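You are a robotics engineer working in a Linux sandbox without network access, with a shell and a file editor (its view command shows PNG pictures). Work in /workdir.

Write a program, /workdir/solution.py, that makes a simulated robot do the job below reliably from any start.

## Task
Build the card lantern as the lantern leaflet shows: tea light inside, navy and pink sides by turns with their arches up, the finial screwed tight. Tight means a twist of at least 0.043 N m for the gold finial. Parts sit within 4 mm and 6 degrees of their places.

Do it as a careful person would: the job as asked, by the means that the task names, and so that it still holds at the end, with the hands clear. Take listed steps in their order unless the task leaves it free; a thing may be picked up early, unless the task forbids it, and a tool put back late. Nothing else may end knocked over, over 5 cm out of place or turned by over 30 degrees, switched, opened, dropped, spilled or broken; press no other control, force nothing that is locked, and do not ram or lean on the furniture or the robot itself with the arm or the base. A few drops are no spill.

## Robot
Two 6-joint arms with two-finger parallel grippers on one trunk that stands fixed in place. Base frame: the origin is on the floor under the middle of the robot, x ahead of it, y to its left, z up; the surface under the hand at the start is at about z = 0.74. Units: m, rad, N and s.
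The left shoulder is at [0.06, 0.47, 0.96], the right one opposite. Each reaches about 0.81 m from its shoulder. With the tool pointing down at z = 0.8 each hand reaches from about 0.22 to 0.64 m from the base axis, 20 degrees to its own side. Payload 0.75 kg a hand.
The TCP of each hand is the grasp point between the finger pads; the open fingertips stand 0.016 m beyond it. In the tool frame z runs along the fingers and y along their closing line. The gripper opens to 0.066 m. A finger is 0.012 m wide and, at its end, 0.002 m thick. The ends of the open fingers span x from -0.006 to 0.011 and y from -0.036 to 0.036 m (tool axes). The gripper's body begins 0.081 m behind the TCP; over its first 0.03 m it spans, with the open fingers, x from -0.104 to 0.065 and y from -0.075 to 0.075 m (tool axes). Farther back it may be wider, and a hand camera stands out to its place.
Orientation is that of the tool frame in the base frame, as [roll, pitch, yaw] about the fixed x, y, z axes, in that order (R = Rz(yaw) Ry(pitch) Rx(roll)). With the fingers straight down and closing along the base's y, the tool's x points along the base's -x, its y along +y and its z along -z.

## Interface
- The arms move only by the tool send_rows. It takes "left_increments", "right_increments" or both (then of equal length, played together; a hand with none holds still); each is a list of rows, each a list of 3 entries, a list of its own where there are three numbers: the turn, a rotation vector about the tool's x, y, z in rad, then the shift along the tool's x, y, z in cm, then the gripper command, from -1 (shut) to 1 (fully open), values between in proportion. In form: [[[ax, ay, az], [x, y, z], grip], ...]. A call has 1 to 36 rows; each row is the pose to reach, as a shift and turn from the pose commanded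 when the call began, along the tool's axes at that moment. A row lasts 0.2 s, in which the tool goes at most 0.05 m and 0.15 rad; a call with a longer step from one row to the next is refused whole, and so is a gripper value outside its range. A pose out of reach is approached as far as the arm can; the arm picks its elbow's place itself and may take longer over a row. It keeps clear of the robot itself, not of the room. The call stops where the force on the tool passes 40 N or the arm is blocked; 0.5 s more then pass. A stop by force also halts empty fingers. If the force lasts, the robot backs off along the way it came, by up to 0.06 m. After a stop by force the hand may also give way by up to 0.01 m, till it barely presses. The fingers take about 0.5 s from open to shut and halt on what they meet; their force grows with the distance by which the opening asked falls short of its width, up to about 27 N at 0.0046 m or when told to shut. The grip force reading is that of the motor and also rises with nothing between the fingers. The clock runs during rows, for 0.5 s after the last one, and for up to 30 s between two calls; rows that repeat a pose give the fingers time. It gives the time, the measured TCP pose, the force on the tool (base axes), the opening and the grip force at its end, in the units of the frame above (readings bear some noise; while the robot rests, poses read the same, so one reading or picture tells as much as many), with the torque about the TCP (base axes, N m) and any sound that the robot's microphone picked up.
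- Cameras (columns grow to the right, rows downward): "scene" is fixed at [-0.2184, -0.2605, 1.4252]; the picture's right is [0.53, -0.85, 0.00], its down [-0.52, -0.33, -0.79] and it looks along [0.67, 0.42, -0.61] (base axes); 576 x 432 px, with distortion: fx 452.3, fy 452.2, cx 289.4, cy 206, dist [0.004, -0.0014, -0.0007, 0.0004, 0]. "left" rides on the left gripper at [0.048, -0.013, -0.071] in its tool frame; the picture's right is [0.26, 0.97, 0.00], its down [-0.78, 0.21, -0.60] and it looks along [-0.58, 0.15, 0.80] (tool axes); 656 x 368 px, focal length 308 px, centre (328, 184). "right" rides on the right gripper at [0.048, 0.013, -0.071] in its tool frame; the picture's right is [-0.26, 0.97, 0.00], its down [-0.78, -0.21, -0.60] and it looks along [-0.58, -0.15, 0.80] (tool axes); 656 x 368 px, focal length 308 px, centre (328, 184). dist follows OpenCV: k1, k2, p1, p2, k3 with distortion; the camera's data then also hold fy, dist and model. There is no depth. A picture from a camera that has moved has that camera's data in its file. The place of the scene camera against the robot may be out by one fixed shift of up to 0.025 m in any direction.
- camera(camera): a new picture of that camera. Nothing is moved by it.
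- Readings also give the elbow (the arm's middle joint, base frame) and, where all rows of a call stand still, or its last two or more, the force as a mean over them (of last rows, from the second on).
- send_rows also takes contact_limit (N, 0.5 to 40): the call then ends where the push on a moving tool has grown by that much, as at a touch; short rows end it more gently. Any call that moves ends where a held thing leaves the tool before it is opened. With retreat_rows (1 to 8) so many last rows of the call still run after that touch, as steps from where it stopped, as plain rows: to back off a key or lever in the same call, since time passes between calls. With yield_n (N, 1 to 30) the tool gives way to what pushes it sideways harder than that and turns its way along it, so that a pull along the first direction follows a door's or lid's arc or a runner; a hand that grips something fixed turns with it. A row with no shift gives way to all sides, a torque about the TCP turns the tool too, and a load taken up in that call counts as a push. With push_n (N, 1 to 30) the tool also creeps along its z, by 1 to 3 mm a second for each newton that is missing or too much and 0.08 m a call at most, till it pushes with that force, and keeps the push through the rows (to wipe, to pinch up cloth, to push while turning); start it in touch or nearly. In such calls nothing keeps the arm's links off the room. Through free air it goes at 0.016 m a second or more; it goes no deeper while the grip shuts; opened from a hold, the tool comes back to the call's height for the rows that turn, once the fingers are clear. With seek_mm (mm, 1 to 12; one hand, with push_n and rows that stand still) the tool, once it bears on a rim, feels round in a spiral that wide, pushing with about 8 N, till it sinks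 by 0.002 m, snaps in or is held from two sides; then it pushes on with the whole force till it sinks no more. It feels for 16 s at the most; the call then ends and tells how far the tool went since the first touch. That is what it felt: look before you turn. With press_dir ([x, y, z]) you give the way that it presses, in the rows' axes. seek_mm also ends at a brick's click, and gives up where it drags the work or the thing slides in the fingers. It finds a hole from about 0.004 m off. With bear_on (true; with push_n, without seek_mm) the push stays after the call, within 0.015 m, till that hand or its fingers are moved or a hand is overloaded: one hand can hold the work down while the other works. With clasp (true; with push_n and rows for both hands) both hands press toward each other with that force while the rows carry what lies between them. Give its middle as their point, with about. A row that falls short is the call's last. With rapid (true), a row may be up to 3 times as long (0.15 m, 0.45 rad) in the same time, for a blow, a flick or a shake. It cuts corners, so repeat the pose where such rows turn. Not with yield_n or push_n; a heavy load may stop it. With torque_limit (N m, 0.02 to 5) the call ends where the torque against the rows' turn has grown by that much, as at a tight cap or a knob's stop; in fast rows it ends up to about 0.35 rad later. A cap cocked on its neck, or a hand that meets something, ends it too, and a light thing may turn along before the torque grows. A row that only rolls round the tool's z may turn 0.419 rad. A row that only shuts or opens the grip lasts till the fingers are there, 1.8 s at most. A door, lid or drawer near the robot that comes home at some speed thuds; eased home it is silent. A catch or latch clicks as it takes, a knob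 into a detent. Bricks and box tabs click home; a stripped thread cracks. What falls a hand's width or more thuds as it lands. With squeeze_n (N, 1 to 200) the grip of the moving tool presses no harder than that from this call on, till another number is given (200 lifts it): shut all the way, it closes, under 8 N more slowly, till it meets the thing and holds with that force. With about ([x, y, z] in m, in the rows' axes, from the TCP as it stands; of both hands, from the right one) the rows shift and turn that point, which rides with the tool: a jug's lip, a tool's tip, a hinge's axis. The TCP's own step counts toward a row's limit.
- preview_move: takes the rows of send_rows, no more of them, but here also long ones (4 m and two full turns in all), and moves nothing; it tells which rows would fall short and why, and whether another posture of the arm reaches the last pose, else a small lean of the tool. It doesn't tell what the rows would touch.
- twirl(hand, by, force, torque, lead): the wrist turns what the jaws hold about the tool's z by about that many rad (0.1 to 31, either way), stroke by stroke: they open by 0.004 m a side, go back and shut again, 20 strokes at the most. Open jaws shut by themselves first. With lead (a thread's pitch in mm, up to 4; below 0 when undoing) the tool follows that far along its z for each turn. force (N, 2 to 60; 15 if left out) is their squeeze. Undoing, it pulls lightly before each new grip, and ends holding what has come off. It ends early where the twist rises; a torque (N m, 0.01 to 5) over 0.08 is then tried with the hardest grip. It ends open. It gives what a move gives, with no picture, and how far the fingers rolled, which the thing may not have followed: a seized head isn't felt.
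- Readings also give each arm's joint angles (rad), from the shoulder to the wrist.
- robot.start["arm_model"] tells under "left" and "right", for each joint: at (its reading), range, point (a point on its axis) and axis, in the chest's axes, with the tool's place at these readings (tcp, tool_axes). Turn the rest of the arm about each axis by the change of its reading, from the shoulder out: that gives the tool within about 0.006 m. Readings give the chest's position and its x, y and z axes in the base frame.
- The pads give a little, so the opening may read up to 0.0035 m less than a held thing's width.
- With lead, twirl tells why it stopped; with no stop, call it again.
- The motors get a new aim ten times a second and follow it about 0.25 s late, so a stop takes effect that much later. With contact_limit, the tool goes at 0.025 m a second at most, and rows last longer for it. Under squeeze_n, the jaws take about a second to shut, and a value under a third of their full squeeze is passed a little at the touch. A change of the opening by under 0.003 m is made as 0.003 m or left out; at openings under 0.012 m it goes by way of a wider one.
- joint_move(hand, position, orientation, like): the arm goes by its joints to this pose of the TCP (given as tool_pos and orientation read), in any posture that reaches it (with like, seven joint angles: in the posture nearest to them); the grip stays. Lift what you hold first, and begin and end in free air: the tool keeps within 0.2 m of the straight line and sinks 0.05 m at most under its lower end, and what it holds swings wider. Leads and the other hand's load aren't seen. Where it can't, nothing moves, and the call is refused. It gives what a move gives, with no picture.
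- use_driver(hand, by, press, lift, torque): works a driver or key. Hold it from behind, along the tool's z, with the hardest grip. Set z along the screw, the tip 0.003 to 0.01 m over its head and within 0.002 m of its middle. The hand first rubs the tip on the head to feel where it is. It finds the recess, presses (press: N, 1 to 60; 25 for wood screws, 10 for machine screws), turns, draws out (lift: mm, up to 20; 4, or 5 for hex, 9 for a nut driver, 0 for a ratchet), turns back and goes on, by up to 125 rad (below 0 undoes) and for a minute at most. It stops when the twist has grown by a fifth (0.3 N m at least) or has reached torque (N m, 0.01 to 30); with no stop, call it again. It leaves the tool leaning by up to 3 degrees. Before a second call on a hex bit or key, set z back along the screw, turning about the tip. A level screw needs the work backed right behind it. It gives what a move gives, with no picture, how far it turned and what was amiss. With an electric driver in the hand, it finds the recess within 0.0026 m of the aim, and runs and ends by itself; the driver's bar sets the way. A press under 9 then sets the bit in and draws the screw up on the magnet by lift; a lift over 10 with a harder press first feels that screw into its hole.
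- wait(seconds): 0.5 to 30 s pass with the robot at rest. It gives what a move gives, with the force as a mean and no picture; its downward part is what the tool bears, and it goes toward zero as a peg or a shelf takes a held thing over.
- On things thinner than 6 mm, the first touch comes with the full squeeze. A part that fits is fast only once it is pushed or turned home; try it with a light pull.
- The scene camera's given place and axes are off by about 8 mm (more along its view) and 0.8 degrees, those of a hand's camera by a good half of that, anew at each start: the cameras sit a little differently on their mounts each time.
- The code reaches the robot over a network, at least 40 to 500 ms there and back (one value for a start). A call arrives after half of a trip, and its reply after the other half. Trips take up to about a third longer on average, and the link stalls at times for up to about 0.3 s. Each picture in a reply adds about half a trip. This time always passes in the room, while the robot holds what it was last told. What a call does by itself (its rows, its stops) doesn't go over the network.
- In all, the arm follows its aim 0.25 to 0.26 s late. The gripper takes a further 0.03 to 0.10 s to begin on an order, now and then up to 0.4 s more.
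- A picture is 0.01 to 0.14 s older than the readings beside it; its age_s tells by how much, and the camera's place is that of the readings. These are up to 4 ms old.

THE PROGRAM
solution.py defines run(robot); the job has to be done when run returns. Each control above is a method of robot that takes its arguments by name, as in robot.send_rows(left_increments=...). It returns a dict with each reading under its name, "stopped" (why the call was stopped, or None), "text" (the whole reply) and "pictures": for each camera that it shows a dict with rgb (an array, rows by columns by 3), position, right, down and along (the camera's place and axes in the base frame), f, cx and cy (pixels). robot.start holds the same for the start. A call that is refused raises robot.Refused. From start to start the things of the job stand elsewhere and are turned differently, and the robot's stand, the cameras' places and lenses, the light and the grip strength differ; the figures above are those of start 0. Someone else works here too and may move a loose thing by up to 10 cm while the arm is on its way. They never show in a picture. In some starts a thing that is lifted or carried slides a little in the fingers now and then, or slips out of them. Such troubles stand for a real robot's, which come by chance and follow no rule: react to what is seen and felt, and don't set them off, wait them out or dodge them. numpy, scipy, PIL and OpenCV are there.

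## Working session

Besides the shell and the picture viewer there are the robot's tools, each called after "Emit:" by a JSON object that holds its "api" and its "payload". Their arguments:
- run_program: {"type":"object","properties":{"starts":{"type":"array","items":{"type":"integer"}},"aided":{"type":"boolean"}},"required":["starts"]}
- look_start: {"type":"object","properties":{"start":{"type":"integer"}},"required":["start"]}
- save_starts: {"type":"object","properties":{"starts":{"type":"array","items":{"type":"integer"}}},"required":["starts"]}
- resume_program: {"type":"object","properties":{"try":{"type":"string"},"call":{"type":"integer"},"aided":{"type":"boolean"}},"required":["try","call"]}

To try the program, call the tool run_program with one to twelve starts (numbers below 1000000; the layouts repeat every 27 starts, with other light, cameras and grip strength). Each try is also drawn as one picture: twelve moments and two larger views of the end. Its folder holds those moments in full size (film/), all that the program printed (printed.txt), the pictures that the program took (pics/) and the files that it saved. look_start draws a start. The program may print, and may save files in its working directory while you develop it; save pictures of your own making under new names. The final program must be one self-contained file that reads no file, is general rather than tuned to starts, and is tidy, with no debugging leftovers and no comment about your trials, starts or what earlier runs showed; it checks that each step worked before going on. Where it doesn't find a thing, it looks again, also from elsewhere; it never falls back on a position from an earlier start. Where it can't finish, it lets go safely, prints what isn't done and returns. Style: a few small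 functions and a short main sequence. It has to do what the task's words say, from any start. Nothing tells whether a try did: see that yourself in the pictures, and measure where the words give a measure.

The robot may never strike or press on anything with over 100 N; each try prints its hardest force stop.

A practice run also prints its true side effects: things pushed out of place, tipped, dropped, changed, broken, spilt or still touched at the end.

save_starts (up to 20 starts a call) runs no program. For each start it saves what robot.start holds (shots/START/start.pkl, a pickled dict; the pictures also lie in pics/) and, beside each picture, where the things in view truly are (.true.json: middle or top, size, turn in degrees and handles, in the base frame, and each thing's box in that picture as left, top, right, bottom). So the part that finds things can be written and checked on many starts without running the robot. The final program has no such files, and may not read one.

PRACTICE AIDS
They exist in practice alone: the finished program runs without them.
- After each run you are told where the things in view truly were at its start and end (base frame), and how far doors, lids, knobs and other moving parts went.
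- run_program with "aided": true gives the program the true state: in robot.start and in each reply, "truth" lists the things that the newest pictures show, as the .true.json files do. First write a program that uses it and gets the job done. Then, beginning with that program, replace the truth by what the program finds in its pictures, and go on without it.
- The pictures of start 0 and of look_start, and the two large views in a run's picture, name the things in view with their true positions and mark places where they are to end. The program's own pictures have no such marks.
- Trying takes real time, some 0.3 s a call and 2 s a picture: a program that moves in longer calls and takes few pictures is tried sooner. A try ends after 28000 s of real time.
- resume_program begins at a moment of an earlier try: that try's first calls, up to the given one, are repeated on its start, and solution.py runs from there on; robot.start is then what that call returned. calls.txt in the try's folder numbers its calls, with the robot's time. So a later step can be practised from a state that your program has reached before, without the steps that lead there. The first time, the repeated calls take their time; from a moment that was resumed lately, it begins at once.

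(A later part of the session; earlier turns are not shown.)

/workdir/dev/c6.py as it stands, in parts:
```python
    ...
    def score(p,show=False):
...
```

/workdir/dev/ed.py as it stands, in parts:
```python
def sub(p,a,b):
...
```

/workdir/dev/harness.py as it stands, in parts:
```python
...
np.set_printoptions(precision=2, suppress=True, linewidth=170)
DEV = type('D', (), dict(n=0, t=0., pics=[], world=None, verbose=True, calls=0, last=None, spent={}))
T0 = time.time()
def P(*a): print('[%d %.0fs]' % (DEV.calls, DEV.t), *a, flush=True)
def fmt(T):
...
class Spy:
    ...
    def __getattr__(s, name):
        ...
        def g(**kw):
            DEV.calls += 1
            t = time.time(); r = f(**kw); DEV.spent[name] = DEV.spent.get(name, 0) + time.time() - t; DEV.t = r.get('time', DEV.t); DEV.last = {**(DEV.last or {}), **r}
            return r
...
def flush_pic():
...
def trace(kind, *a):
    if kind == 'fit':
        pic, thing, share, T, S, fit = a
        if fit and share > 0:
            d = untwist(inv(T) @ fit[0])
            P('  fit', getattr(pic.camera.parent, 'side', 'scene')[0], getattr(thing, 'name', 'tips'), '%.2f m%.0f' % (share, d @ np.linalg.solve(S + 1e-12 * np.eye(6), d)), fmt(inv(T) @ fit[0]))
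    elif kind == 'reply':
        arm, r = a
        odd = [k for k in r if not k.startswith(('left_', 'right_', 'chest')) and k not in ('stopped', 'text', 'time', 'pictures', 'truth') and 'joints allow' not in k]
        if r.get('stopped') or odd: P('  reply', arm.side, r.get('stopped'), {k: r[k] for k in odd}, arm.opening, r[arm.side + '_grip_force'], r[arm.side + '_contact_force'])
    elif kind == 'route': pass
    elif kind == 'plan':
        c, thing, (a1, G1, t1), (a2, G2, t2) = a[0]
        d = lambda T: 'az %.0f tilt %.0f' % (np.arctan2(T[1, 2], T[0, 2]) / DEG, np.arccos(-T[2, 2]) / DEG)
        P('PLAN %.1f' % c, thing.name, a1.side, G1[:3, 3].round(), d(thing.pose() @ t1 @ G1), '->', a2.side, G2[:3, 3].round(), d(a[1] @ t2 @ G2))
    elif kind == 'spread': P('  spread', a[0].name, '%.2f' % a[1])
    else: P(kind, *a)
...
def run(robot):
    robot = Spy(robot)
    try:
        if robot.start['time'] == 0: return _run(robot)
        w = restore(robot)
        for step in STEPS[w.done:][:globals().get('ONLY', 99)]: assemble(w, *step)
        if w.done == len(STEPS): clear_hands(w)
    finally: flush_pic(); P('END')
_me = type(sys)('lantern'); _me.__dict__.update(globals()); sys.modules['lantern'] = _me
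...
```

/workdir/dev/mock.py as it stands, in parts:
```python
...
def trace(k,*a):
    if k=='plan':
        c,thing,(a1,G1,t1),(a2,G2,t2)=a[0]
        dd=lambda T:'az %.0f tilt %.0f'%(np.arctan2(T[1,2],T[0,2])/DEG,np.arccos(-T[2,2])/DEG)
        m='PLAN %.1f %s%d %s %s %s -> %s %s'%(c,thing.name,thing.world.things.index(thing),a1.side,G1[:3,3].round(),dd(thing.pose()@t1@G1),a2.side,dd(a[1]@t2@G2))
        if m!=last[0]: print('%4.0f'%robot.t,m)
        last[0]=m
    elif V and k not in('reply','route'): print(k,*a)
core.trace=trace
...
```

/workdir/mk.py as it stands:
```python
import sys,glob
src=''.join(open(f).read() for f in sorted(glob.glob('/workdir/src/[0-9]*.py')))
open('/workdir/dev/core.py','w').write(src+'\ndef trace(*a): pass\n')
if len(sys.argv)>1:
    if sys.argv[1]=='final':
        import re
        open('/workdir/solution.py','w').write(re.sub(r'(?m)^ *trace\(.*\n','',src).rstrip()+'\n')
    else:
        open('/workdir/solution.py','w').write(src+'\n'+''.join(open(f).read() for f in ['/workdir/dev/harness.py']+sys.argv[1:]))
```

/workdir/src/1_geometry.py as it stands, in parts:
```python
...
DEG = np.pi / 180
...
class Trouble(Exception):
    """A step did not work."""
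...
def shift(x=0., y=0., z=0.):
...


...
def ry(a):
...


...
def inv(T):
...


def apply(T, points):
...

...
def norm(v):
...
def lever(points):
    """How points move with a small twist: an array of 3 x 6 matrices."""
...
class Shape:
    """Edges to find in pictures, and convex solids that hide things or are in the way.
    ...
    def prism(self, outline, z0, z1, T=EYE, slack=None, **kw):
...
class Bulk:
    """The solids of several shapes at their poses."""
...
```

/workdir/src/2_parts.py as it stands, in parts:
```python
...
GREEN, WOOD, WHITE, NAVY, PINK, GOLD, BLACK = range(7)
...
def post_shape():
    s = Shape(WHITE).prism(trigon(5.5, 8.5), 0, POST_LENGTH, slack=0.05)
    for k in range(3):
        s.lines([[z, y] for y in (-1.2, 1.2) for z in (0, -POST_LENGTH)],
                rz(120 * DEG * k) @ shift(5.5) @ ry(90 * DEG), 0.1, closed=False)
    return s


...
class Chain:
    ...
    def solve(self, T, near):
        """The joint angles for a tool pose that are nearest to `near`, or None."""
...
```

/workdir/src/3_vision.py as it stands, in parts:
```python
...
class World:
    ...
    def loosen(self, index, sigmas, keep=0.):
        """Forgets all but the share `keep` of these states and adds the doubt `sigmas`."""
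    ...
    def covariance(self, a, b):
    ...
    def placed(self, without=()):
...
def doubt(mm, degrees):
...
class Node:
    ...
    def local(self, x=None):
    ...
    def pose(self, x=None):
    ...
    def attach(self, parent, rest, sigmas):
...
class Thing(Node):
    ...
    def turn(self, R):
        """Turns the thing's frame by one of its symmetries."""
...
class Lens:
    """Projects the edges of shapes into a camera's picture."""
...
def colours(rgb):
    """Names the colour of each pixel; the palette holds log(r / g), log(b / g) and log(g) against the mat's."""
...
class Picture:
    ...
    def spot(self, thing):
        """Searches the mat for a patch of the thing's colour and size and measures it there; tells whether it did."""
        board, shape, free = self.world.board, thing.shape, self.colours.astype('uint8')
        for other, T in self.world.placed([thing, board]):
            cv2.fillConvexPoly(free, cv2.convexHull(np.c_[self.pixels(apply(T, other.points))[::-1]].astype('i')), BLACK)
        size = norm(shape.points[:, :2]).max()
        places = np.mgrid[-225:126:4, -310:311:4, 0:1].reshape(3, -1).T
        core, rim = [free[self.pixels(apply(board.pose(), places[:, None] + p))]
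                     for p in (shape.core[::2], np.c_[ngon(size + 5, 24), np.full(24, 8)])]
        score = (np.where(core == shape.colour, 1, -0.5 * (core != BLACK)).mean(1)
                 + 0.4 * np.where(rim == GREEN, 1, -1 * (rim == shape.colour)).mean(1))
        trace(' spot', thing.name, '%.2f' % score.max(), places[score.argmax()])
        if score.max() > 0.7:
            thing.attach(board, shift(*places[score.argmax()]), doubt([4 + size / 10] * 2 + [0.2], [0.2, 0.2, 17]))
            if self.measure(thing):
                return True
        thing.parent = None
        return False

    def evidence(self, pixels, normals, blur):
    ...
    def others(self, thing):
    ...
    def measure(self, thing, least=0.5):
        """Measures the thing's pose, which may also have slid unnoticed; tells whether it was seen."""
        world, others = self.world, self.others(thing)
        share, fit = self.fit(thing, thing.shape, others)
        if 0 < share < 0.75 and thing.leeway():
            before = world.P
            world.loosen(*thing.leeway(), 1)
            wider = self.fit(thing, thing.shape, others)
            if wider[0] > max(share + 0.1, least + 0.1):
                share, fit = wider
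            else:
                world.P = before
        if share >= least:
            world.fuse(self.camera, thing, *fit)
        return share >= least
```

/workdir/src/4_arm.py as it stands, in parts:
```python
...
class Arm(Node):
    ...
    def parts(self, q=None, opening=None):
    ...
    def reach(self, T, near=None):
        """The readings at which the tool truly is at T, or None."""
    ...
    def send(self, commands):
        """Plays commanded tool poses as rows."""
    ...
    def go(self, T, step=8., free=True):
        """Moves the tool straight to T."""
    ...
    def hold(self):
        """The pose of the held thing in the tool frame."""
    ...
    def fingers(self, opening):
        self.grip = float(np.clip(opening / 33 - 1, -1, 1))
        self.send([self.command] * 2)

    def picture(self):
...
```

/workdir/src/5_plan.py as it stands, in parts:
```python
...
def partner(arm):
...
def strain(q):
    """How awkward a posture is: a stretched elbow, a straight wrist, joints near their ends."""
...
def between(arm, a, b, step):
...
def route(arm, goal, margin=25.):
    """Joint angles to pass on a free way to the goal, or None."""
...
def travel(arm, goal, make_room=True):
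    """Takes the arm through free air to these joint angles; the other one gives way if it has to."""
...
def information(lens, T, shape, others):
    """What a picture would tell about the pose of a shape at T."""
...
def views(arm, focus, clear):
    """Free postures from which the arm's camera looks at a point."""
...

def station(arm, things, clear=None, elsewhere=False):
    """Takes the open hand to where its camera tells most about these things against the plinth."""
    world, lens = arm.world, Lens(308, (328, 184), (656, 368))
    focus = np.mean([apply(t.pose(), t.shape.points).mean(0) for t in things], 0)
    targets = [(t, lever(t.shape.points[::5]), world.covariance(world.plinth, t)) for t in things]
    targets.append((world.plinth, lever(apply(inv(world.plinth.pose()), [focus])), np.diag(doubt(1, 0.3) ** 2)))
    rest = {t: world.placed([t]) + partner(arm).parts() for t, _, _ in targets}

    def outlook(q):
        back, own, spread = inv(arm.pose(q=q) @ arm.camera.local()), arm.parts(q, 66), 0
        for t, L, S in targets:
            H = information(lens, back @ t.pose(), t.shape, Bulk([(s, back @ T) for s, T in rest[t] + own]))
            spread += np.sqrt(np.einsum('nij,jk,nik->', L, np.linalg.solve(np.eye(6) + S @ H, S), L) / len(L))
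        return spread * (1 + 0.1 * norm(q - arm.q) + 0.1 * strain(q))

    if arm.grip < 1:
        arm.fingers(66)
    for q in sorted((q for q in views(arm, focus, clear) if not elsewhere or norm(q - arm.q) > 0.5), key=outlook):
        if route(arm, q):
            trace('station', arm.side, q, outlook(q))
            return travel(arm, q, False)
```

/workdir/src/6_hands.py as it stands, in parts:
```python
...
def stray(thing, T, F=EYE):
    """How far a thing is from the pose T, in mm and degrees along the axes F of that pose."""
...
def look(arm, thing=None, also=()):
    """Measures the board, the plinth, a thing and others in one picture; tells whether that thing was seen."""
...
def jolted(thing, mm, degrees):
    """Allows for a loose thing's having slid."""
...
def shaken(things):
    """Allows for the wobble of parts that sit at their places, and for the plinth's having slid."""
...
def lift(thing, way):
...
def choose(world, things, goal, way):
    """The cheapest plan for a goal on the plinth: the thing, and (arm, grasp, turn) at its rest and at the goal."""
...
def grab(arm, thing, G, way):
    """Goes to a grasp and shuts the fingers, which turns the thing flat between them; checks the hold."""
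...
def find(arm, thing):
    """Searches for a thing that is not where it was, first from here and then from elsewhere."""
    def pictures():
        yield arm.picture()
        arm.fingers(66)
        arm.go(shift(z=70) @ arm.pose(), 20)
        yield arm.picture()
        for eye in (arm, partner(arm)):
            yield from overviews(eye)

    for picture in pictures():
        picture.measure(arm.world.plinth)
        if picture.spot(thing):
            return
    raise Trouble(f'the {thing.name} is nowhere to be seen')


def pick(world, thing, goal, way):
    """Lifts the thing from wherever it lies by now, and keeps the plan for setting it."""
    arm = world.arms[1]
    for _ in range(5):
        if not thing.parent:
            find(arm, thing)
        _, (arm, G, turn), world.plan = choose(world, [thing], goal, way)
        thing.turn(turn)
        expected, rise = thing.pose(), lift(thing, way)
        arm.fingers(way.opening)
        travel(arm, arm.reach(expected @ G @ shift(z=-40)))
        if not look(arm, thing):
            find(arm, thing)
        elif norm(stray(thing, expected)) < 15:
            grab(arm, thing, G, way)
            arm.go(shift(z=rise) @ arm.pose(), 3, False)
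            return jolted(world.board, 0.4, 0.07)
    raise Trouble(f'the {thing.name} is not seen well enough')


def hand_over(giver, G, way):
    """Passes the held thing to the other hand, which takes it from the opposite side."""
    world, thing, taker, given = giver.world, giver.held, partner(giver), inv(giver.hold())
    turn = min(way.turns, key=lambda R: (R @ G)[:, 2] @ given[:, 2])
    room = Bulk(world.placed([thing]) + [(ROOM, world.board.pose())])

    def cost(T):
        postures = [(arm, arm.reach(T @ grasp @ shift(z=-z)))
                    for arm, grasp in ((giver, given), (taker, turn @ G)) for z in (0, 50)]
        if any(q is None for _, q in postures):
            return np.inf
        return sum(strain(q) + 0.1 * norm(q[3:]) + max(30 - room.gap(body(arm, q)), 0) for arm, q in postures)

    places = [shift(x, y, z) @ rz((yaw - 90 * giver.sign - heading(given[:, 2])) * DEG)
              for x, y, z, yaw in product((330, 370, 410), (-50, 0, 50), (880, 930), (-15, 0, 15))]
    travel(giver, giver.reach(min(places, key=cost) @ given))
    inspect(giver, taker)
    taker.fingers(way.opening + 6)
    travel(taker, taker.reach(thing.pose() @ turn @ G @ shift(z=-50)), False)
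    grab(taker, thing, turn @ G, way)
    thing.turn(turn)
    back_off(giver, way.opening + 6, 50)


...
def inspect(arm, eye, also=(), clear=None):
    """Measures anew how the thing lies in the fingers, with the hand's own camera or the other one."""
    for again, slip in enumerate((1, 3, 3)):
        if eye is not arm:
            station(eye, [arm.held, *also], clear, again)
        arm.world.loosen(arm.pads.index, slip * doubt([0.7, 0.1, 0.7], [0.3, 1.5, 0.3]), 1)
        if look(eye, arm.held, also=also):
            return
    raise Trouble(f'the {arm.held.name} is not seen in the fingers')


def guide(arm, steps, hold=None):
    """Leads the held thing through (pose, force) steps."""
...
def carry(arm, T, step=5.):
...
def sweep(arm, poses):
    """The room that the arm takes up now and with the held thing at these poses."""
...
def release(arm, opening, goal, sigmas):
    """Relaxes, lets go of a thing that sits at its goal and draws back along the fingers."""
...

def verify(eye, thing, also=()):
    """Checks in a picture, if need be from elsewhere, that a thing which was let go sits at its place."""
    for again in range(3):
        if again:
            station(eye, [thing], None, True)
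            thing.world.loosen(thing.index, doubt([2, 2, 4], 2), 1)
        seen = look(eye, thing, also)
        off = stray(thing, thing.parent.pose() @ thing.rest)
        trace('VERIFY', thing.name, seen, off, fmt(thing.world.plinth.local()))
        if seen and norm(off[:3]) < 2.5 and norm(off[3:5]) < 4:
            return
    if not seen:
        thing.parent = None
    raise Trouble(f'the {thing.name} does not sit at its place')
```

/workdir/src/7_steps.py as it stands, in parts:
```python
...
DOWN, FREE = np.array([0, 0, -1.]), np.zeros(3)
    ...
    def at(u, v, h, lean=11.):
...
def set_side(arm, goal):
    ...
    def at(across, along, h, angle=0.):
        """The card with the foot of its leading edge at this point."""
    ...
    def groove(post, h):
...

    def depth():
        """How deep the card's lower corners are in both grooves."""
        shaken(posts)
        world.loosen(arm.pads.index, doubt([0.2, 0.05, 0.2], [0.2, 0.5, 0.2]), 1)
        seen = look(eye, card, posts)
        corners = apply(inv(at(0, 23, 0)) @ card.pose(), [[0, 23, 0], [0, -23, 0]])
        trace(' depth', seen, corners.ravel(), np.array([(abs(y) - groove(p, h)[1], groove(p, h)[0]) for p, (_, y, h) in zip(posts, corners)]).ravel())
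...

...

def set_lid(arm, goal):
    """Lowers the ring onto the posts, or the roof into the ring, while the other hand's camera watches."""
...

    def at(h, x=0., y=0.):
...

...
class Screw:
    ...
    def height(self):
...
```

```bash
cd /workdir && cat > /tmp/e4.py <<'EOF'
import sys; sys.path.insert(0,'/workdir/dev')
from ed import *
between('src/5_plan.py','def station(',None,'''def station(arms, things, clear=None, elsewhere=False):
    """Takes a free hand to where its camera tells most about these things against the plinth; gives that arm."""
    world, lens = things[0].world, Lens(308, (328, 184), (656, 368))
    focus = np.mean([apply(t.pose(), t.shape.points).mean(0) for t in things], 0)
    targets = [(t, lever(t.shape.points[::5]), world.covariance(world.plinth, t)) for t in things]
    targets.append((world.plinth, lever(apply(inv(world.plinth.pose()), [focus])), np.diag(doubt(1, 0.3) ** 2)))
    rest = {(arm, t): world.placed([t]) + partner(arm).parts() for arm in arms for t, _, _ in targets}

    def outlook(arm, q):
        back, own, spread = inv(arm.pose(q=q) @ arm.camera.local()), arm.parts(q, 66), 0
        for t, L, S in targets:
            H = information(lens, back @ t.pose(), t.shape, Bulk([(s, back @ T) for s, T in rest[arm, t] + own]))
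            spread += np.sqrt(np.einsum('nij,jk,nik->', L, np.linalg.solve(np.eye(6) + S @ H, S), L) / len(L))
        return spread * (1 + 0.1 * norm(q - arm.q) + 0.1 * strain(q))

    places = [(arm, q) for arm in arms for q in views(arm, focus, clear) if not elsewhere or norm(q - arm.q) > 0.5]
    for arm, q in sorted(places, key=lambda place: outlook(*place)):
        if route(arm, q):
            trace('station', arm.side, q, outlook(arm, q))
            travel(arm, q, False)
            arm.fingers(66)
            return arm
    return arms[0]
''')
sub('src/4_arm.py','''        self.grip = float(np.clip(opening / 33 - 1, -1, 1))
        self.send([self.command] * 2)
''','''        before, self.grip = self.grip, float(np.clip(opening / 33 - 1, -1, 1))
        if self.grip != before:
            self.send([self.command] * 2)
''')
sub('src/6_hands.py',"station(eye, [arm.held, *also], clear, again)","station([eye], [arm.held, *also], clear, again)")
sub('src/6_hands.py',"enumerate((1, 3, 3))","enumerate((1, 3, 6))")
between('src/6_hands.py','def verify(',None,'''def verify(eye, thing, also=()):
    """Checks in a picture, if need be from elsewhere, that a thing which was let go sits at its place."""
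    for again in range(3):
        if again:
            thing.world.loosen(thing.index, doubt([1, 1, 3], 1), 1)
            eye = station(thing.world.arms, [thing], None, True)
        seen = look(eye, thing, also)
        off = stray(thing, thing.parent.pose() @ thing.rest)
        trace('VERIFY', thing.name, seen, off, fmt(thing.world.plinth.local()))
        if seen and norm(off[:3]) < 2.5 and norm(off[3:5]) < 4:
            return
    raise Trouble(f'the {thing.name} does not sit at its place')
''')
sub('src/6_hands.py','''        arm.fingers(66)
        arm.go(shift(z=70) @ arm.pose(), 20)
''','''        arm.go(shift(z=70) @ arm.pose(), 20)
        arm.fingers(66)
''')
sub('src/6_hands.py',"        if picture.spot(thing):\n","        if picture.spot(thing) or picture.measure(thing, 0.6):\n")
between('src/6_hands.py','def pick(','def hand_over(','''def pick(world, thing, goal, way):
    """Lifts the thing from wherever it lies by now, and keeps the plan for setting it."""
    arm, confirmed = world.arms[1], False
    for _ in range(5):
        if not thing.parent:
            find(arm, thing)
        _, (arm, G, turn), world.plan = choose(world, [thing], goal, way)
        thing.turn(turn)
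        expected, rise = thing.pose(), lift(thing, way)
        arm.fingers(way.opening)
        travel(arm, arm.reach(expected @ G @ shift(z=-40)))
        if not look(arm, thing) and not confirmed:
            find(arm, thing)
            confirmed = norm(stray(thing, expected)[:3]) < 3
        elif norm(stray(thing, expected)) < 15:
            grab(arm, thing, G, way)
            arm.go(shift(z=rise) @ arm.pose(), 3, False)
            return jolted(world.board, 0.4, 0.07)
    raise Trouble(f'the {thing.name} is not seen well enough')


''')
sub('src/3_vision.py','''        if score.max() > 0.7:
            thing.attach(board, shift(*places[score.argmax()]), doubt([4 + size / 10] * 2 + [0.2], [0.2, 0.2, 17]))
            if self.measure(thing):
                return True
        thing.parent = None
        return False
''','''        before = thing.parent, thing.rest, world.x.copy(), world.P
        if score.max() > 0.7:
            thing.attach(board, shift(*places[score.argmax()]), doubt([4 + size / 10] * 2 + [0.2], [0.2, 0.2, 17]))
            if self.measure(thing, 0.55):
                return True
        thing.parent, thing.rest, world.x, world.P = before
        return False
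''')
sub('src/3_vision.py',"        board, shape, free = self.world.board, thing.shape, self.colours.astype('uint8')\n        for other, T in self.world.placed([thing, board]):","        world, board, shape, free = self.world, self.world.board, thing.shape, self.colours.astype('uint8')\n        for other, T in world.placed([thing, board]):")
sub('src/3_vision.py',"        world, others = self.world, self.others(thing)\n","        if thing.parent is None and thing is not self.world.board:\n            return False\n        world, others = self.world, self.others(thing)\n")
sub('src/2_parts.py',"s = Shape(WHITE).prism(trigon","s = Shape().prism(trigon")
between('src/7_steps.py','    def depth():','def set_lid(','''    def give_up(why):
        carry(arm, at(0, 23, 122))
        raise Trouble(f'the {card.name} {why}')

    def depth(height):
        """How deep the card's lower corners are in both grooves; they have to be at about this height."""
        shaken(posts)
        jolted(world.plinth, 1, 0.3)
        world.loosen(arm.pads.index, doubt([0.2, 0.05, 0.2], [0.2, 0.5, 0.2]), 1)
        seen = look(eye, card, posts)
        corners = apply(inv(at(0, 23, 0)) @ card.pose(), [[0, 23, 0], [0, -23, 0]])
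        trace(' depth', seen, corners.ravel(), np.array([(abs(y) - groove(p, h)[1], groove(p, h)[0]) for p, (_, y, h) in zip(posts, corners)]).ravel())
        if corners[:, 2].max() > height + 13:
            give_up('is caught on a post')
        return seen * min(abs(y) - groove(post, h)[1] for post, (_, y, h) in zip(posts, corners))

    def slide(top, end, rocking):
        phases = np.linspace(0, 1, 21 if rocking else 13)[1:]
        guide(arm, [(at(0, 23, -7) @ ry(rocking * min(2.8 / (h + 7), 3 * DEG) * np.sin(3 * np.pi * f)) @ shift(z=h + 7), FREE)
                    for f, h in zip(phases, top + (end - top) * phases)])

    out = np.sign(goal[:2, 0] @ goal[:2, 3])
    s = min((out, -out), key=lambda s: strain(arm.reach(at(0, 27, 122, 22 * s) @ inv(arm.hold()))) + 0.3 * (s != out))
    travel(arm, arm.reach(at(0, 16, 124, 22 * s) @ inv(arm.hold())))
    shaken(posts)
    inspect(arm, eye, posts, sweep(arm, [at(0, 23, h) for h in (120, 70, 32)]))
    n, mouth = groove(posts[0], 100)
    for h in (113, 92):
        carry(arm, at(n - s, min(16, mouth - 4), h, 22 * s), 3)
        trace(' door', stray(card, at(n - s, min(16, mouth - 4), h, 22 * s)))
    if stray(card, at(0, 23, 92))[2] > 9:
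        give_up('is caught on a post')
    guide(arm, [(at(*door), FREE) for door in [(n - s, e, 92, 22 * s) for e in np.linspace(17, 25, 6)]
                + [(n + d * s, 25.5, 92, 22 * s) for d in np.linspace(-0.5, 2, 4)]
                + [(n + 2 * s * f, 27, 92, 22 * s * f) for f in (1 + np.cos(np.linspace(0, np.pi, 17))) / 2]
                + [(n * (1 - f), 27 - 4 * f, 92 - 4 * f) for f in np.linspace(0, 1, 5)]])
    engaged, heights = depth(88), (88, 52, 32, 52, 32, 52, 32)
    for top, end in zip(heights, heights[1:]):
        slide(top, end, engaged < 1.3)
        engaged = depth(end)
        if end == 32 and engaged > 0.6:
            release(arm, 14, goal, doubt([0.3, 0.5, 12], 1))
            shaken(posts)
            return verify(eye, card, posts)
    give_up('does not go into its grooves')


''')
sub('dev/harness.py',"            t = time.time(); r = f(**kw);","            DEV.kw = kw; t = time.time(); r = f(**kw);")
sub('dev/harness.py',"calls=0, last=None,","calls=0, last=None, log=[], path=None,")
sub('dev/harness.py',"        odd = [k for","""        f, names = sys._getframe(), []
        while f: names.append(f.f_code.co_name); f = f.f_back
        DEV.log.append(dict(call=DEV.calls, t=DEV.t, side=arm.side, shoulder=arm.chain.shoulder, command=arm.command, rows=DEV.kw.get(arm.side + '_increments'), q=arm.q, opening=arm.opening, names=names[2:9],
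                            path=DEV.path if 'drive' in names else None, held=arm.held and arm.held.name, way=arm.way, trim=arm.trim.copy(), force=r[arm.side + '_contact_force'], stopped=r['stopped']))
        odd = [k for""")
sub('dev/harness.py',"    elif kind == 'route': pass","    elif kind == 'route': pass\n    elif kind == 'drive': DEV.path = a[1:]")
sub('dev/harness.py',"finally: flush_pic(); P('END')","finally: flush_pic(); pickle.dump(DEV.log, open('log.pkl', 'wb')); print('\\n' * 2500); P('END')")
sub('dev/mock.py',"k not in('reply','route')","k not in('reply','route','drive')")
EOF
python /tmp/e4.py; python mk.py dev/empty.py; cd dev; (OMP_NUM_THREADS=1 python mock.py 13 2>&1 | tail -4 & OMP_NUM_THREADS=1 python mock.py 17 2>&1 | tail -4; wait)
```

```text
 708 PLAN 2.5 finial17 right [-4.  0. 21.] az 78 tilt 40 -> right az 20 tilt 40
stroke 105.0 -25.0
The lantern is built.
start 13 y0 -90.0 robot time 881 calls 314 pics 130 cpu 65
 750 PLAN 2.5 finial17 left [-4.  0. 21.] az -10 tilt 40 -> left az -20 tilt 40
stroke 30.000000000000007 -100.0
The lantern is built.
start 17 y0 110.0 robot time 919 calls 326 pics 132 cpu 79
```

```bash
cd /workdir && sed -i "s/print('\\\\n' \* 2500)/print(' ' * 2500)/" dev/harness.py && python mk.py dev/empty.py && grep -n "2500" solution.py | cut -c1-150
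```

```text
1751:    finally: flush_pic(); pickle.dump(DEV.log, open('log.pkl', 'wb')); print(' ' * 2500); P('END')
```

Emit:
{"api": "run_program", "payload": {"starts": [1,2,4,5,6,7,9,10,13,17,19,22]}}

```text
start 1: the program ran to its end; ended at 1272 s after 545 calls; force stops 1, the hardest at 40 N; side effects: none; picture: runs/040_start1/film.png
truly, at the start (base frame, m): grooved post middle [0.518, 0.121, 0.81], turned -60.0 degrees; grooved post middle [0.518, 0.173, 0.81], turned -60.0 degrees; grooved post middle [0.518, 0.225, 0.81], turned -60.0 degrees; grooved post middle [0.576, 0.121, 0.81], turned -60.0 degrees; grooved post middle [0.576, 0.173, 0.81], turned -60.0 degrees; grooved post middle [0.576, 0.225, 0.81], turned -60.0 degrees; navy star side middle [0.514, -0.17, 0.8], turned -90.0 degrees; pink flower side middle [0.514, -0.246, 0.8], turned -90.0 degrees; navy star side middle [0.514, -0.322, 0.8], turned -90.0 degrees; pink flower side middle [0.58, -0.17, 0.8], turned -90.0 degrees; navy star side middle [0.58, -0.246, 0.8], turned -90.0 degrees; pink flower side middle [0.58, -0.322, 0.8], turned -90.0 degrees; battery tea light middle [0.365, 0.002, 0.768], turned -90.0 degrees; crown ring middle [0.385, 0.165, 0.762], turned -90.0 degrees; lantern roof middle [0.366, -0.254, 0.78], turned -112.0 degrees; gold finial middle [0.37, -0.064, 0.761], turned -109.0 degrees
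truly, at the end (base frame, m): grooved post middle [0.452, -0.05, 0.814], turned -167.0 degrees; grooved post middle [0.553, -0.023, 0.814], turned -107.0 degrees; grooved post middle [0.488, -0.086, 0.814], turned -107.0 degrees; grooved post middle [0.464, -0.001, 0.814], turned 13.0 degrees; grooved post middle [0.515, 0.014, 0.814], turned -47.0 degrees; grooved post middle [0.537, -0.074, 0.814], turned -47.0 degrees; navy star side middle [0.458, -0.025, 0.818], turned -106.0 degrees; pink flower side middle [0.491, 0.006, 0.818], turned -167.0 degrees; navy star side middle [0.512, -0.081, 0.818], turned -167.0 degrees; pink flower side middle [0.469, -0.069, 0.818], turned 134.0 degrees; navy star side middle [0.534, -0.007, 0.818], turned -47.0 degrees; crown ring middle [0.502, -0.038, 0.871], turned -46.0 degrees; lantern roof middle [0.502, -0.038, 0.899], turned -49.0 degrees; gold finial middle [0.502, -0.038, 0.932], turned -118.0 degrees; lantern plinth middle [0.502, -0.038, 0.759], turned -106.0 degrees; lantern project board middle [0.456, -0.04, 0.754], turned -90.0 degrees
                                                                                                                                                                                                                                                                                                                                                                                                                                                                                                                                                                                                                                                                                                                                                                                                                                                                                                                                                                                                                                                                                                                                                                                                                                                                                                                                     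                                                                                                                                                                                                                                                                                                                                                                                                                                                                                                                                                                                                                                                                                                                                                                                                                                                                                                                                                                                                                                                                                                                                                                                                                                              
[545 1272s] END

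start 2: the program ran to its end; ended at 1343 s after 570 calls; force stops 0; side effects: none; picture: runs/040_start2/film.png
truly, at the start (base frame, m): grooved post middle [0.518, 0.172, 0.81], turned -60.0 degrees; grooved post middle [0.518, 0.224, 0.81], turned -60.0 degrees; grooved post middle [0.518, 0.276, 0.81], turned -60.0 degrees; grooved post middle [0.576, 0.172, 0.81], turned -60.0 degrees; grooved post middle [0.576, 0.224, 0.81], turned -60.0 degrees; grooved post middle [0.576, 0.276, 0.81], turned -60.0 degrees; navy star side middle [0.514, -0.12, 0.8], turned -90.0 degrees; pink flower side middle [0.514, -0.196, 0.8], turned -90.0 degrees; navy star side middle [0.514, -0.272, 0.8], turned -90.0 degrees; pink flower side middle [0.58, -0.12, 0.8], turned -90.0 degrees; navy star side middle [0.58, -0.196, 0.8], turned -90.0 degrees; pink flower side middle [0.58, -0.272, 0.8], turned -90.0 degrees; battery tea light middle [0.391, 0.067, 0.768], turned 13.0 degrees; crown ring middle [0.385, 0.215, 0.762], turned -90.0 degrees; lantern roof middle [0.319, -0.245, 0.78], turned 58.0 degrees; gold finial middle [0.415, -0.04, 0.761], turned 77.0 degrees
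truly, at the end (base frame, m): grooved post middle [0.46, 0.0, 0.814], turned -159.0 degrees; grooved post middle [0.5, -0.031, 0.814], turned -99.0 degrees; grooved post middle [0.516, 0.071, 0.814], turned -158.0 degrees; grooved post middle [0.466, 0.053, 0.814], turned -99.0 degrees; navy star side middle [0.462, 0.026, 0.818], turned -98.0 degrees; pink flower side middle [0.49, 0.061, 0.818], turned -159.0 degrees; pink flower side middle [0.479, -0.016, 0.818], turned -39.0 degrees; crown ring middle [0.507, 0.019, 0.871], turned 142.0 degrees; lantern roof middle [0.507, 0.019, 0.899], turned 79.0 degrees; gold finial middle [0.507, 0.019, 0.932], turned 59.0 degrees; lantern project board middle [0.457, 0.01, 0.754], turned -90.0 degrees
                                                                                                                                                                                                                                                                                                                                                                                                                                                                                                                                                                                                                                                                                                                                                                                                                                                                                                                                                                                                                                                                                                                                                                                                                                                                                                                                                                                                                                                                                                                                                                                                                                                                                                       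                                                                                                                                                                                                                                                                                                                                                                                                                                                                                                                                                                                                                                                                                                                                                                                                                                                                            
[570 1343s] END

start 4: the program ran to its end; ended at 1135 s after 546 calls; force stops 0; side effects: none; picture: runs/040_start4/film.png
truly, at the start (base frame, m): grooved post middle [0.518, 0.121, 0.81], turned -60.0 degrees; grooved post middle [0.518, 0.173, 0.81], turned -60.0 degrees; grooved post middle [0.518, 0.225, 0.81], turned -60.0 degrees; grooved post middle [0.576, 0.121, 0.81], turned -60.0 degrees; grooved post middle [0.576, 0.173, 0.81], turned -60.0 degrees; grooved post middle [0.576, 0.225, 0.81], turned -60.0 degrees; navy star side middle [0.514, -0.17, 0.8], turned -90.0 degrees; pink flower side middle [0.514, -0.246, 0.8], turned -90.0 degrees; navy star side middle [0.514, -0.322, 0.8], turned -90.0 degrees; pink flower side middle [0.58, -0.17, 0.8], turned -90.0 degrees; navy star side middle [0.58, -0.246, 0.8], turned -90.0 degrees; pink flower side middle [0.58, -0.322, 0.8], turned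 -90.0 degrees; battery tea light middle [0.381, 0.016, 0.768], turned 146.0 degrees; crown ring middle [0.385, 0.165, 0.762], turned -90.0 degrees; lantern roof middle [0.393, -0.253, 0.78], turned -95.0 degrees; gold finial middle [0.365, -0.082, 0.761], turned -90.0 degrees
truly, at the end (base frame, m): grooved post middle [0.463, -0.056, 0.814], turned -160.0 degrees; grooved post middle [0.559, -0.018, 0.814], turned -100.0 degrees; grooved post middle [0.503, -0.088, 0.814], turned -100.0 degrees; grooved post middle [0.469, -0.006, 0.814], turned 20.0 degrees; grooved post middle [0.518, 0.014, 0.814], turned -40.0 degrees; navy star side middle [0.466, -0.031, 0.818], turned -100.0 degrees; pink flower side middle [0.495, 0.004, 0.818], turned -160.0 degrees; navy star side middle [0.526, -0.08, 0.818], turned -160.0 degrees; pink flower side middle [0.482, -0.073, 0.818], turned 140.0 degrees; navy star side middle [0.539, -0.003, 0.818], turned -40.0 degrees; crown ring middle [0.511, -0.038, 0.871], turned -100.0 degrees; lantern roof middle [0.511, -0.038, 0.899], turned -162.0 degrees; gold finial middle [0.511, -0.038, 0.932], turned -95.0 degrees; lantern project board middle [0.457, -0.04, 0.754], turned -90.0 degrees; lantern plinth middle [0.51, -0.038, 0.759], turned -99.0 degrees
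                                                                                                                                                                                                                                                                                                                                                                                                                                                                                                                                                                                                                                                                                                                                                                                                                                                                                                                                                                                                                                                                                                                                                                                                                                                                                                                                                                                                                                                                                                                                                                                                                                                                                                                                                                                                                                                                                                                                                                                                                                                                                                                                                                                                                                                                                                                                                                                                                                                                                                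                                                                                   
[546 1135s] END

start 5: the program ran to its end; ended at 1295 s after 535 calls; force stops 0; side effects: none; picture: runs/040_start5/film.png
truly, at the start (base frame, m): grooved post middle [0.518, 0.171, 0.81], turned -60.0 degrees; grooved post middle [0.518, 0.223, 0.81], turned -60.0 degrees; grooved post middle [0.518, 0.275, 0.81], turned -60.0 degrees; grooved post middle [0.576, 0.171, 0.81], turned -60.0 degrees; grooved post middle [0.576, 0.223, 0.81], turned -60.0 degrees; grooved post middle [0.576, 0.275, 0.81], turned -60.0 degrees; navy star side middle [0.514, -0.12, 0.8], turned -90.0 degrees; pink flower side middle [0.514, -0.196, 0.8], turned -90.0 degrees; navy star side middle [0.514, -0.272, 0.8], turned -90.0 degrees; pink flower side middle [0.58, -0.12, 0.8], turned -90.0 degrees; navy star side middle [0.58, -0.196, 0.8], turned -90.0 degrees; pink flower side middle [0.58, -0.272, 0.8], turned -90.0 degrees; battery tea light middle [0.378, 0.062, 0.768], turned -155.0 degrees; crown ring middle [0.385, 0.215, 0.762], turned -90.0 degrees; lantern roof middle [0.325, -0.145, 0.78], turned 108.0 degrees; gold finial middle [0.365, -0.032, 0.761], turned -90.0 degrees
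truly, at the end (base frame, m): grooved post middle [0.511, 0.064, 0.814], turned -159.0 degrees; grooved post middle [0.461, 0.045, 0.814], turned -99.0 degrees; grooved post middle [0.453, -0.007, 0.814], turned -39.0 degrees; navy star side middle [0.458, 0.019, 0.818], turned -99.0 degrees; pink flower side middle [0.486, 0.054, 0.818], turned -159.0 degrees; crown ring middle [0.502, 0.012, 0.871], turned 141.0 degrees; lantern roof middle [0.502, 0.012, 0.899], turned 139.0 degrees; gold finial middle [0.502, 0.012, 0.932], turned -76.0 degrees
                                                                                                                                                                                                                                                                                                                                                                                                                                                                                                                                                                                                                                                                                                                                                                                                                                                                                                                                                                                                                                                                                                                                                                                                                                                                                                                                                                                                                                                                                                                                                                                                                                                                                                                                                                                                                                                                                                                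                                                                                                                                                                                                                                                                                                                                                                                                                                                                                                                                                                                                                                                                   
[535 1295s] END

start 6: the program ran to its end; ended at 1238 s after 547 calls; force stops 0; side effects: none; picture: runs/040_start6/film.png
truly, at the start (base frame, m): grooved post middle [0.518, 0.121, 0.81], turned -60.0 degrees; grooved post middle [0.518, 0.173, 0.81], turned -60.0 degrees; grooved post middle [0.518, 0.225, 0.81], turned -60.0 degrees; grooved post middle [0.576, 0.121, 0.81], turned -60.0 degrees; grooved post middle [0.576, 0.173, 0.81], turned -60.0 degrees; grooved post middle [0.576, 0.225, 0.81], turned -60.0 degrees; navy star side middle [0.514, -0.17, 0.8], turned -90.0 degrees; pink flower side middle [0.514, -0.246, 0.8], turned -90.0 degrees; navy star side middle [0.514, -0.322, 0.8], turned -90.0 degrees; pink flower side middle [0.58, -0.17, 0.8], turned -90.0 degrees; navy star side middle [0.58, -0.246, 0.8], turned -90.0 degrees; pink flower side middle [0.58, -0.322, 0.8], turned -90.0 degrees; battery tea light middle [0.365, 0.002, 0.768], turned -90.0 degrees; crown ring middle [0.385, 0.165, 0.762], turned -90.0 degrees; lantern roof middle [0.367, -0.264, 0.78], turned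 -22.0 degrees; gold finial middle [0.407, -0.06, 0.761], turned 28.0 degrees
truly, at the end (base frame, m): grooved post middle [0.56, -0.024, 0.814], turned -108.0 degrees; grooved post middle [0.472, 0.0, 0.814], turned 12.0 degrees; grooved post middle [0.523, 0.013, 0.814], turned -48.0 degrees; grooved post middle [0.457, -0.048, 0.814], turned -48.0 degrees; navy star side middle [0.466, -0.024, 0.818], turned -108.0 degrees; pink flower side middle [0.499, 0.006, 0.818], turned -168.0 degrees; pink flower side middle [0.476, -0.068, 0.818], turned 132.0 degrees; navy star side middle [0.542, -0.007, 0.818], turned -48.0 degrees; crown ring middle [0.509, -0.037, 0.871], turned -48.0 degrees; lantern roof middle [0.509, -0.037, 0.899], turned 10.0 degrees; gold finial middle [0.509, -0.037, 0.932], turned 11.0 degrees
                                                                                                                                                                                                                                                                                                                                                                                                                                                                                                                                                                                                                                                                                                                                                                                                                                                                                                                                                                                                                                                                                                                                                                                                                                                                                                                                                                                                                                                                                                                                                                                                                       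                                                                                                                                                                                                                                                                                                                                                                                                                                                                                                                                                                                                                                                                                                                                                                                                                                                                                                                                                            
[547 1238s] END

start 7: the program ran to its end; ended at 1250 s after 526 calls; force stops 0; side effects: none; picture: runs/040_start7/film.png
truly, at the start (base frame, m): grooved post middle [0.518, 0.171, 0.81], turned -60.0 degrees; grooved post middle [0.518, 0.223, 0.81], turned -60.0 degrees; grooved post middle [0.518, 0.275, 0.81], turned -60.0 degrees; grooved post middle [0.576, 0.171, 0.81], turned -60.0 degrees; grooved post middle [0.576, 0.223, 0.81], turned -60.0 degrees; grooved post middle [0.576, 0.275, 0.81], turned -60.0 degrees; navy star side middle [0.514, -0.12, 0.8], turned -90.0 degrees; pink flower side middle [0.514, -0.196, 0.8], turned -90.0 degrees; navy star side middle [0.514, -0.272, 0.8], turned -90.0 degrees; pink flower side middle [0.58, -0.12, 0.8], turned -90.0 degrees; navy star side middle [0.58, -0.196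, 0.8], turned -90.0 degrees; pink flower side middle [0.58, -0.272, 0.8], turned -90.0 degrees; battery tea light middle [0.389, 0.026, 0.768], turned 17.0 degrees; crown ring middle [0.385, 0.215, 0.762], turned -90.0 degrees; lantern roof middle [0.43, -0.202, 0.78], turned 93.0 degrees; gold finial middle [0.397, -0.039, 0.761], turned -115.0 degrees
truly, at the end (base frame, m): grooved post middle [0.556, 0.034, 0.814], turned -102.0 degrees; grooved post middle [0.497, -0.034, 0.814], turned -102.0 degrees; grooved post middle [0.518, 0.067, 0.814], turned -162.0 degrees; grooved post middle [0.467, 0.051, 0.814], turned -102.0 degrees; grooved post middle [0.456, -0.001, 0.814], turned -42.0 degrees; navy star side middle [0.462, 0.024, 0.818], turned -102.0 degrees; pink flower side middle [0.492, 0.058, 0.818], turned -162.0 degrees; pink flower side middle [0.476, -0.018, 0.818], turned -42.0 degrees; navy star side middle [0.536, 0.049, 0.818], turned -42.0 degrees; crown ring middle [0.506, 0.015, 0.871], turned 138.0 degrees; lantern roof middle [0.506, 0.015, 0.899], turned 16.0 degrees; gold finial middle [0.506, 0.015, 0.932], turned -95.0 degrees
                                                                                                                                                                                                                                                                                                                                                                                                                                                                                                                                                                                                                                                                                                                                                                                                                                                                                                                                                                                                                                                                                                                                                                                                                                                            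                                                                                                                                                                                                                                                                                                                                                                                                                                                                                                                                                                                                                                                                                                                                                                                                                                                                                                                                                                                                                                                                                                                                                                                                                                                                                                                       
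[526 1249s] END

start 9: the program ran to its end; ended at 1162 s after 522 calls; force stops 0; side effects: none; picture: runs/040_start9/film.png
truly, at the start (base frame, m): grooved post middle [0.518, 0.221, 0.81], turned -60.0 degrees; grooved post middle [0.518, 0.273, 0.81], turned -60.0 degrees; grooved post middle [0.518, 0.325, 0.81], turned -60.0 degrees; grooved post middle [0.576, 0.221, 0.81], turned -60.0 degrees; grooved post middle [0.576, 0.273, 0.81], turned -60.0 degrees; grooved post middle [0.576, 0.325, 0.81], turned -60.0 degrees; navy star side middle [0.514, -0.07, 0.8], turned -90.0 degrees; pink flower side middle [0.514, -0.146, 0.8], turned -90.0 degrees; navy star side middle [0.514, -0.222, 0.8], turned -90.0 degrees; pink flower side middle [0.58, -0.07, 0.8], turned -90.0 degrees; navy star side middle [0.58, -0.146, 0.8], turned -90.0 degrees; pink flower side middle [0.58, -0.222, 0.8], turned -90.0 degrees; battery tea light middle [0.395, 0.1, 0.768], turned -53.0 degrees; crown ring middle [0.385, 0.265, 0.762], turned -90.0 degrees; lantern roof middle [0.385, -0.145, 0.78], turned -90.0 degrees; gold finial middle [0.389, 0.042, 0.761], turned 35.0 degrees
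truly, at the end (base frame, m): grooved post middle [0.556, 0.083, 0.815], turned -95.0 degrees; grooved post middle [0.515, 0.112, 0.814], turned -155.0 degrees; grooved post middle [0.466, 0.091, 0.814], turned -95.0 degrees; grooved post middle [0.461, 0.038, 0.814], turned -35.0 degrees; navy star side middle [0.464, 0.063, 0.818], turned -95.0 degrees; pink flower side middle [0.483, 0.023, 0.818], turned -35.0 degrees; navy star side middle [0.535, 0.097, 0.818], turned -35.0 degrees; pink flower side middle [0.49, 0.101, 0.818], turned -155.0 degrees; crown ring middle [0.509, 0.06, 0.871], turned 144.0 degrees; lantern roof middle [0.509, 0.06, 0.899], turned -98.0 degrees; gold finial middle [0.509, 0.06, 0.932], turned 66.0 degrees; lantern project board middle [0.457, 0.06, 0.754], turned -90.0 degrees; lantern plinth middle [0.509, 0.06, 0.759], turned -94.0 degrees
                                                                                                                                                                                                                                                                                                                                                                                                                                                                                                                                                                                                                                                                                                                                                                                                                                                                                                                                                                                                                                                                                                                                                                                                                                                                                                                                                                                                                                                                                                                                                                  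                                                                                                                                                                                                                                                                                                                                                                                                                                                                                                                                                                                                                                                                                                                                                                                                                                                                                                                                                                                                                 
[522 1162s] END

start 10: the program ran to its end; ended at 1351 s after 581 calls; force stops 0; side effects: none; picture: runs/040_start10/film.png
truly, at the start (base frame, m): grooved post middle [0.518, 0.171, 0.81], turned -60.0 degrees; grooved post middle [0.518, 0.223, 0.81], turned -60.0 degrees; grooved post middle [0.518, 0.275, 0.81], turned -60.0 degrees; grooved post middle [0.576, 0.171, 0.81], turned -60.0 degrees; grooved post middle [0.576, 0.223, 0.81], turned -60.0 degrees; grooved post middle [0.576, 0.275, 0.81], turned -60.0 degrees; navy star side middle [0.514, -0.12, 0.8], turned -90.0 degrees; pink flower side middle [0.514, -0.196, 0.8], turned -90.0 degrees; navy star side middle [0.514, -0.272, 0.8], turned -90.0 degrees; pink flower side middle [0.58, -0.12, 0.8], turned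 -90.0 degrees; navy star side middle [0.58, -0.196, 0.8], turned -90.0 degrees; pink flower side middle [0.58, -0.272, 0.8], turned -90.0 degrees; battery tea light middle [0.365, 0.052, 0.768], turned -90.0 degrees; crown ring middle [0.385, 0.215, 0.762], turned -90.0 degrees; lantern roof middle [0.37, -0.218, 0.78], turned 6.0 degrees; gold finial middle [0.413, -0.032, 0.761], turned 5.0 degrees
truly, at the end (base frame, m): grooved post middle [0.456, -0.004, 0.814], turned -163.0 degrees; grooved post middle [0.518, 0.062, 0.814], turned -163.0 degrees; grooved post middle [0.467, 0.048, 0.814], turned -103.0 degrees; grooved post middle [0.555, 0.028, 0.814], turned -103.0 degrees; navy star side middle [0.461, 0.022, 0.818], turned -103.0 degrees; pink flower side middle [0.492, 0.055, 0.818], turned -164.0 degrees; navy star side middle [0.536, 0.045, 0.818], turned -43.0 degrees; crown ring middle [0.505, 0.011, 0.871], turned 137.0 degrees; lantern roof middle [0.505, 0.011, 0.899], turned 14.0 degrees; gold finial middle [0.505, 0.011, 0.932], turned -1.0 degrees; lantern project board middle [0.457, 0.01, 0.754], turned -90.0 degrees
                                                                                                                                                                                                                                                                                                                                                                                                                                                                                                                                                                                                                                                                                                                                                                                                                                                                                                                                                                                                                                                                                                                                                                                                                                                                            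                                                                                                                                                                                                                                                                                                                                                                                                                                                                                                                                                                                                                                                                                                                                                                                                                                                                                                                                                                                                                                                                                                                                                                                                                                                                                                       
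[581 1350s] END

start 13: the program ran to its end; ended at 1313 s after 555 calls; force stops 0; side effects: none; picture: runs/040_start13/film.png
truly, at the start (base frame, m): grooved post middle [0.518, 0.071, 0.81], turned -60.0 degrees; grooved post middle [0.518, 0.123, 0.81], turned -60.0 degrees; grooved post middle [0.518, 0.175, 0.81], turned -60.0 degrees; grooved post middle [0.576, 0.071, 0.81], turned -60.0 degrees; grooved post middle [0.576, 0.123, 0.81], turned -60.0 degrees; grooved post middle [0.576, 0.175, 0.81], turned -60.0 degrees; navy star side middle [0.514, -0.22, 0.8], turned -90.0 degrees; pink flower side middle [0.514, -0.296, 0.8], turned -90.0 degrees; navy star side middle [0.514, -0.372, 0.8], turned -90.0 degrees; pink flower side middle [0.58, -0.22, 0.8], turned -90.0 degrees; navy star side middle [0.58, -0.296, 0.8], turned -90.0 degrees; pink flower side middle [0.58, -0.372, 0.8], turned -90.0 degrees; battery tea light middle [0.365, -0.048, 0.768], turned -90.0 degrees; crown ring middle [0.385, 0.115, 0.762], turned -90.0 degrees; lantern roof middle [0.332, -0.297, 0.78], turned 145.0 degrees; gold finial middle [0.371, -0.154, 0.761], turned 8.0 degrees
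truly, at the end (base frame, m): grooved post middle [0.505, -0.138, 0.814], turned -94.0 degrees; grooved post middle [0.554, -0.063, 0.814], turned -94.0 degrees; grooved post middle [0.464, -0.058, 0.814], turned -94.0 degrees; grooved post middle [0.509, -0.035, 0.814], turned -34.0 degrees; grooved post middle [0.46, -0.111, 0.814], turned -34.0 degrees; navy star side middle [0.463, -0.085, 0.818], turned -94.0 degrees; pink flower side middle [0.488, -0.047, 0.818], turned -154.0 degrees; navy star side middle [0.533, -0.05, 0.818], turned -34.0 degrees; pink flower side middle [0.483, -0.125, 0.818], turned 146.0 degrees; crown ring middle [0.508, -0.088, 0.871], turned -94.0 degrees; lantern roof middle [0.508, -0.088, 0.899], turned 84.0 degrees; gold finial middle [0.508, -0.088, 0.932], turned 31.0 degrees; lantern project board middle [0.457, -0.09, 0.754], turned -90.0 degrees; lantern plinth middle [0.508, -0.088, 0.759], turned -93.0 degrees
                                                                                                                                                                                                                                                                                                                                                                                                                                                                                                                                                                                                                                                                                                                                                                                                                                                                                                                                                                                                                                                                                                                                                                                                                                                                                                                                                                                                                                                                                  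                                                                                                                                                                                                                                                                                                                                                                                                                                                                                                                                                                                                                                                                                                                                                                                                                                                                                                                                                                                                                                                                                                 
[555 1313s] END

start 17: the program ran to its end; ended at 1229 s after 517 calls; force stops 0; side effects: none; picture: runs/040_start17/film.png
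truly, at the start (base frame, m): grooved post middle [0.518, 0.271, 0.81], turned -60.0 degrees; grooved post middle [0.518, 0.323, 0.81], turned -60.0 degrees; grooved post middle [0.518, 0.375, 0.81], turned -60.0 degrees; grooved post middle [0.576, 0.271, 0.81], turned -60.0 degrees; grooved post middle [0.576, 0.323, 0.81], turned -60.0 degrees; grooved post middle [0.576, 0.375, 0.81], turned -60.0 degrees; navy star side middle [0.514, -0.02, 0.8], turned -90.0 degrees; pink flower side middle [0.514, -0.096, 0.8], turned -90.0 degrees; navy star side middle [0.514, -0.172, 0.8], turned -90.0 degrees; pink flower side middle [0.58, -0.02, 0.8], turned -90.0 degrees; navy star side middle [0.58, -0.096, 0.8], turned -90.0 degrees; pink flower side middle [0.58, -0.172, 0.8], turned -90.0 degrees; battery tea light middle [0.365, 0.152, 0.768], turned -90.0 degrees; crown ring middle [0.385, 0.315, 0.762], turned -90.0 degrees; lantern roof middle [0.35, -0.138, 0.78], turned -163.0 degrees; lantern project board middle [0.457, 0.11, 0.754], turned -90.0 degrees
truly, at the end (base frame, m): grooved post middle [0.555, 0.138, 0.814], turned -98.0 degrees; grooved post middle [0.46, 0.096, 0.814], turned -158.0 degrees; grooved post middle [0.514, 0.168, 0.814], turned -158.0 degrees; grooved post middle [0.465, 0.149, 0.814], turned -98.0 degrees; navy star side middle [0.462, 0.122, 0.818], turned -98.0 degrees; pink flower side middle [0.479, 0.08, 0.818], turned -38.0 degrees; navy star side middle [0.534, 0.152, 0.818], turned -38.0 degrees; pink flower side middle [0.489, 0.158, 0.818], turned -158.0 degrees; lantern roof middle [0.507, 0.116, 0.899], turned 140.0 degrees; gold finial middle [0.507, 0.116, 0.932], turned 48.0 degrees; lantern project board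 middle [0.457, 0.11, 0.754], turned -90.0 degrees; lantern plinth middle [0.507, 0.116, 0.759], turned -97.0 degrees
                                                                                                                                                                                                                                                                                                                                                                                                                                                                                                                                                                                                                                                                                                                                                                                                                                                                                                                                                                                                                                                                                                                                                                                                                                                                                                                                                                                                                                                                                                                                                                                                                                                                                                                                                                                                                                                                                                                                                                                                                                                                                                                                                                                                                                                                                                                                                                          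                                                                                                                                                                                                         
[517 1228s] END

start 19: the program ran to its end; ended at 1138 s after 524 calls; force stops 0; side effects: none; picture: runs/040_start19/film.png
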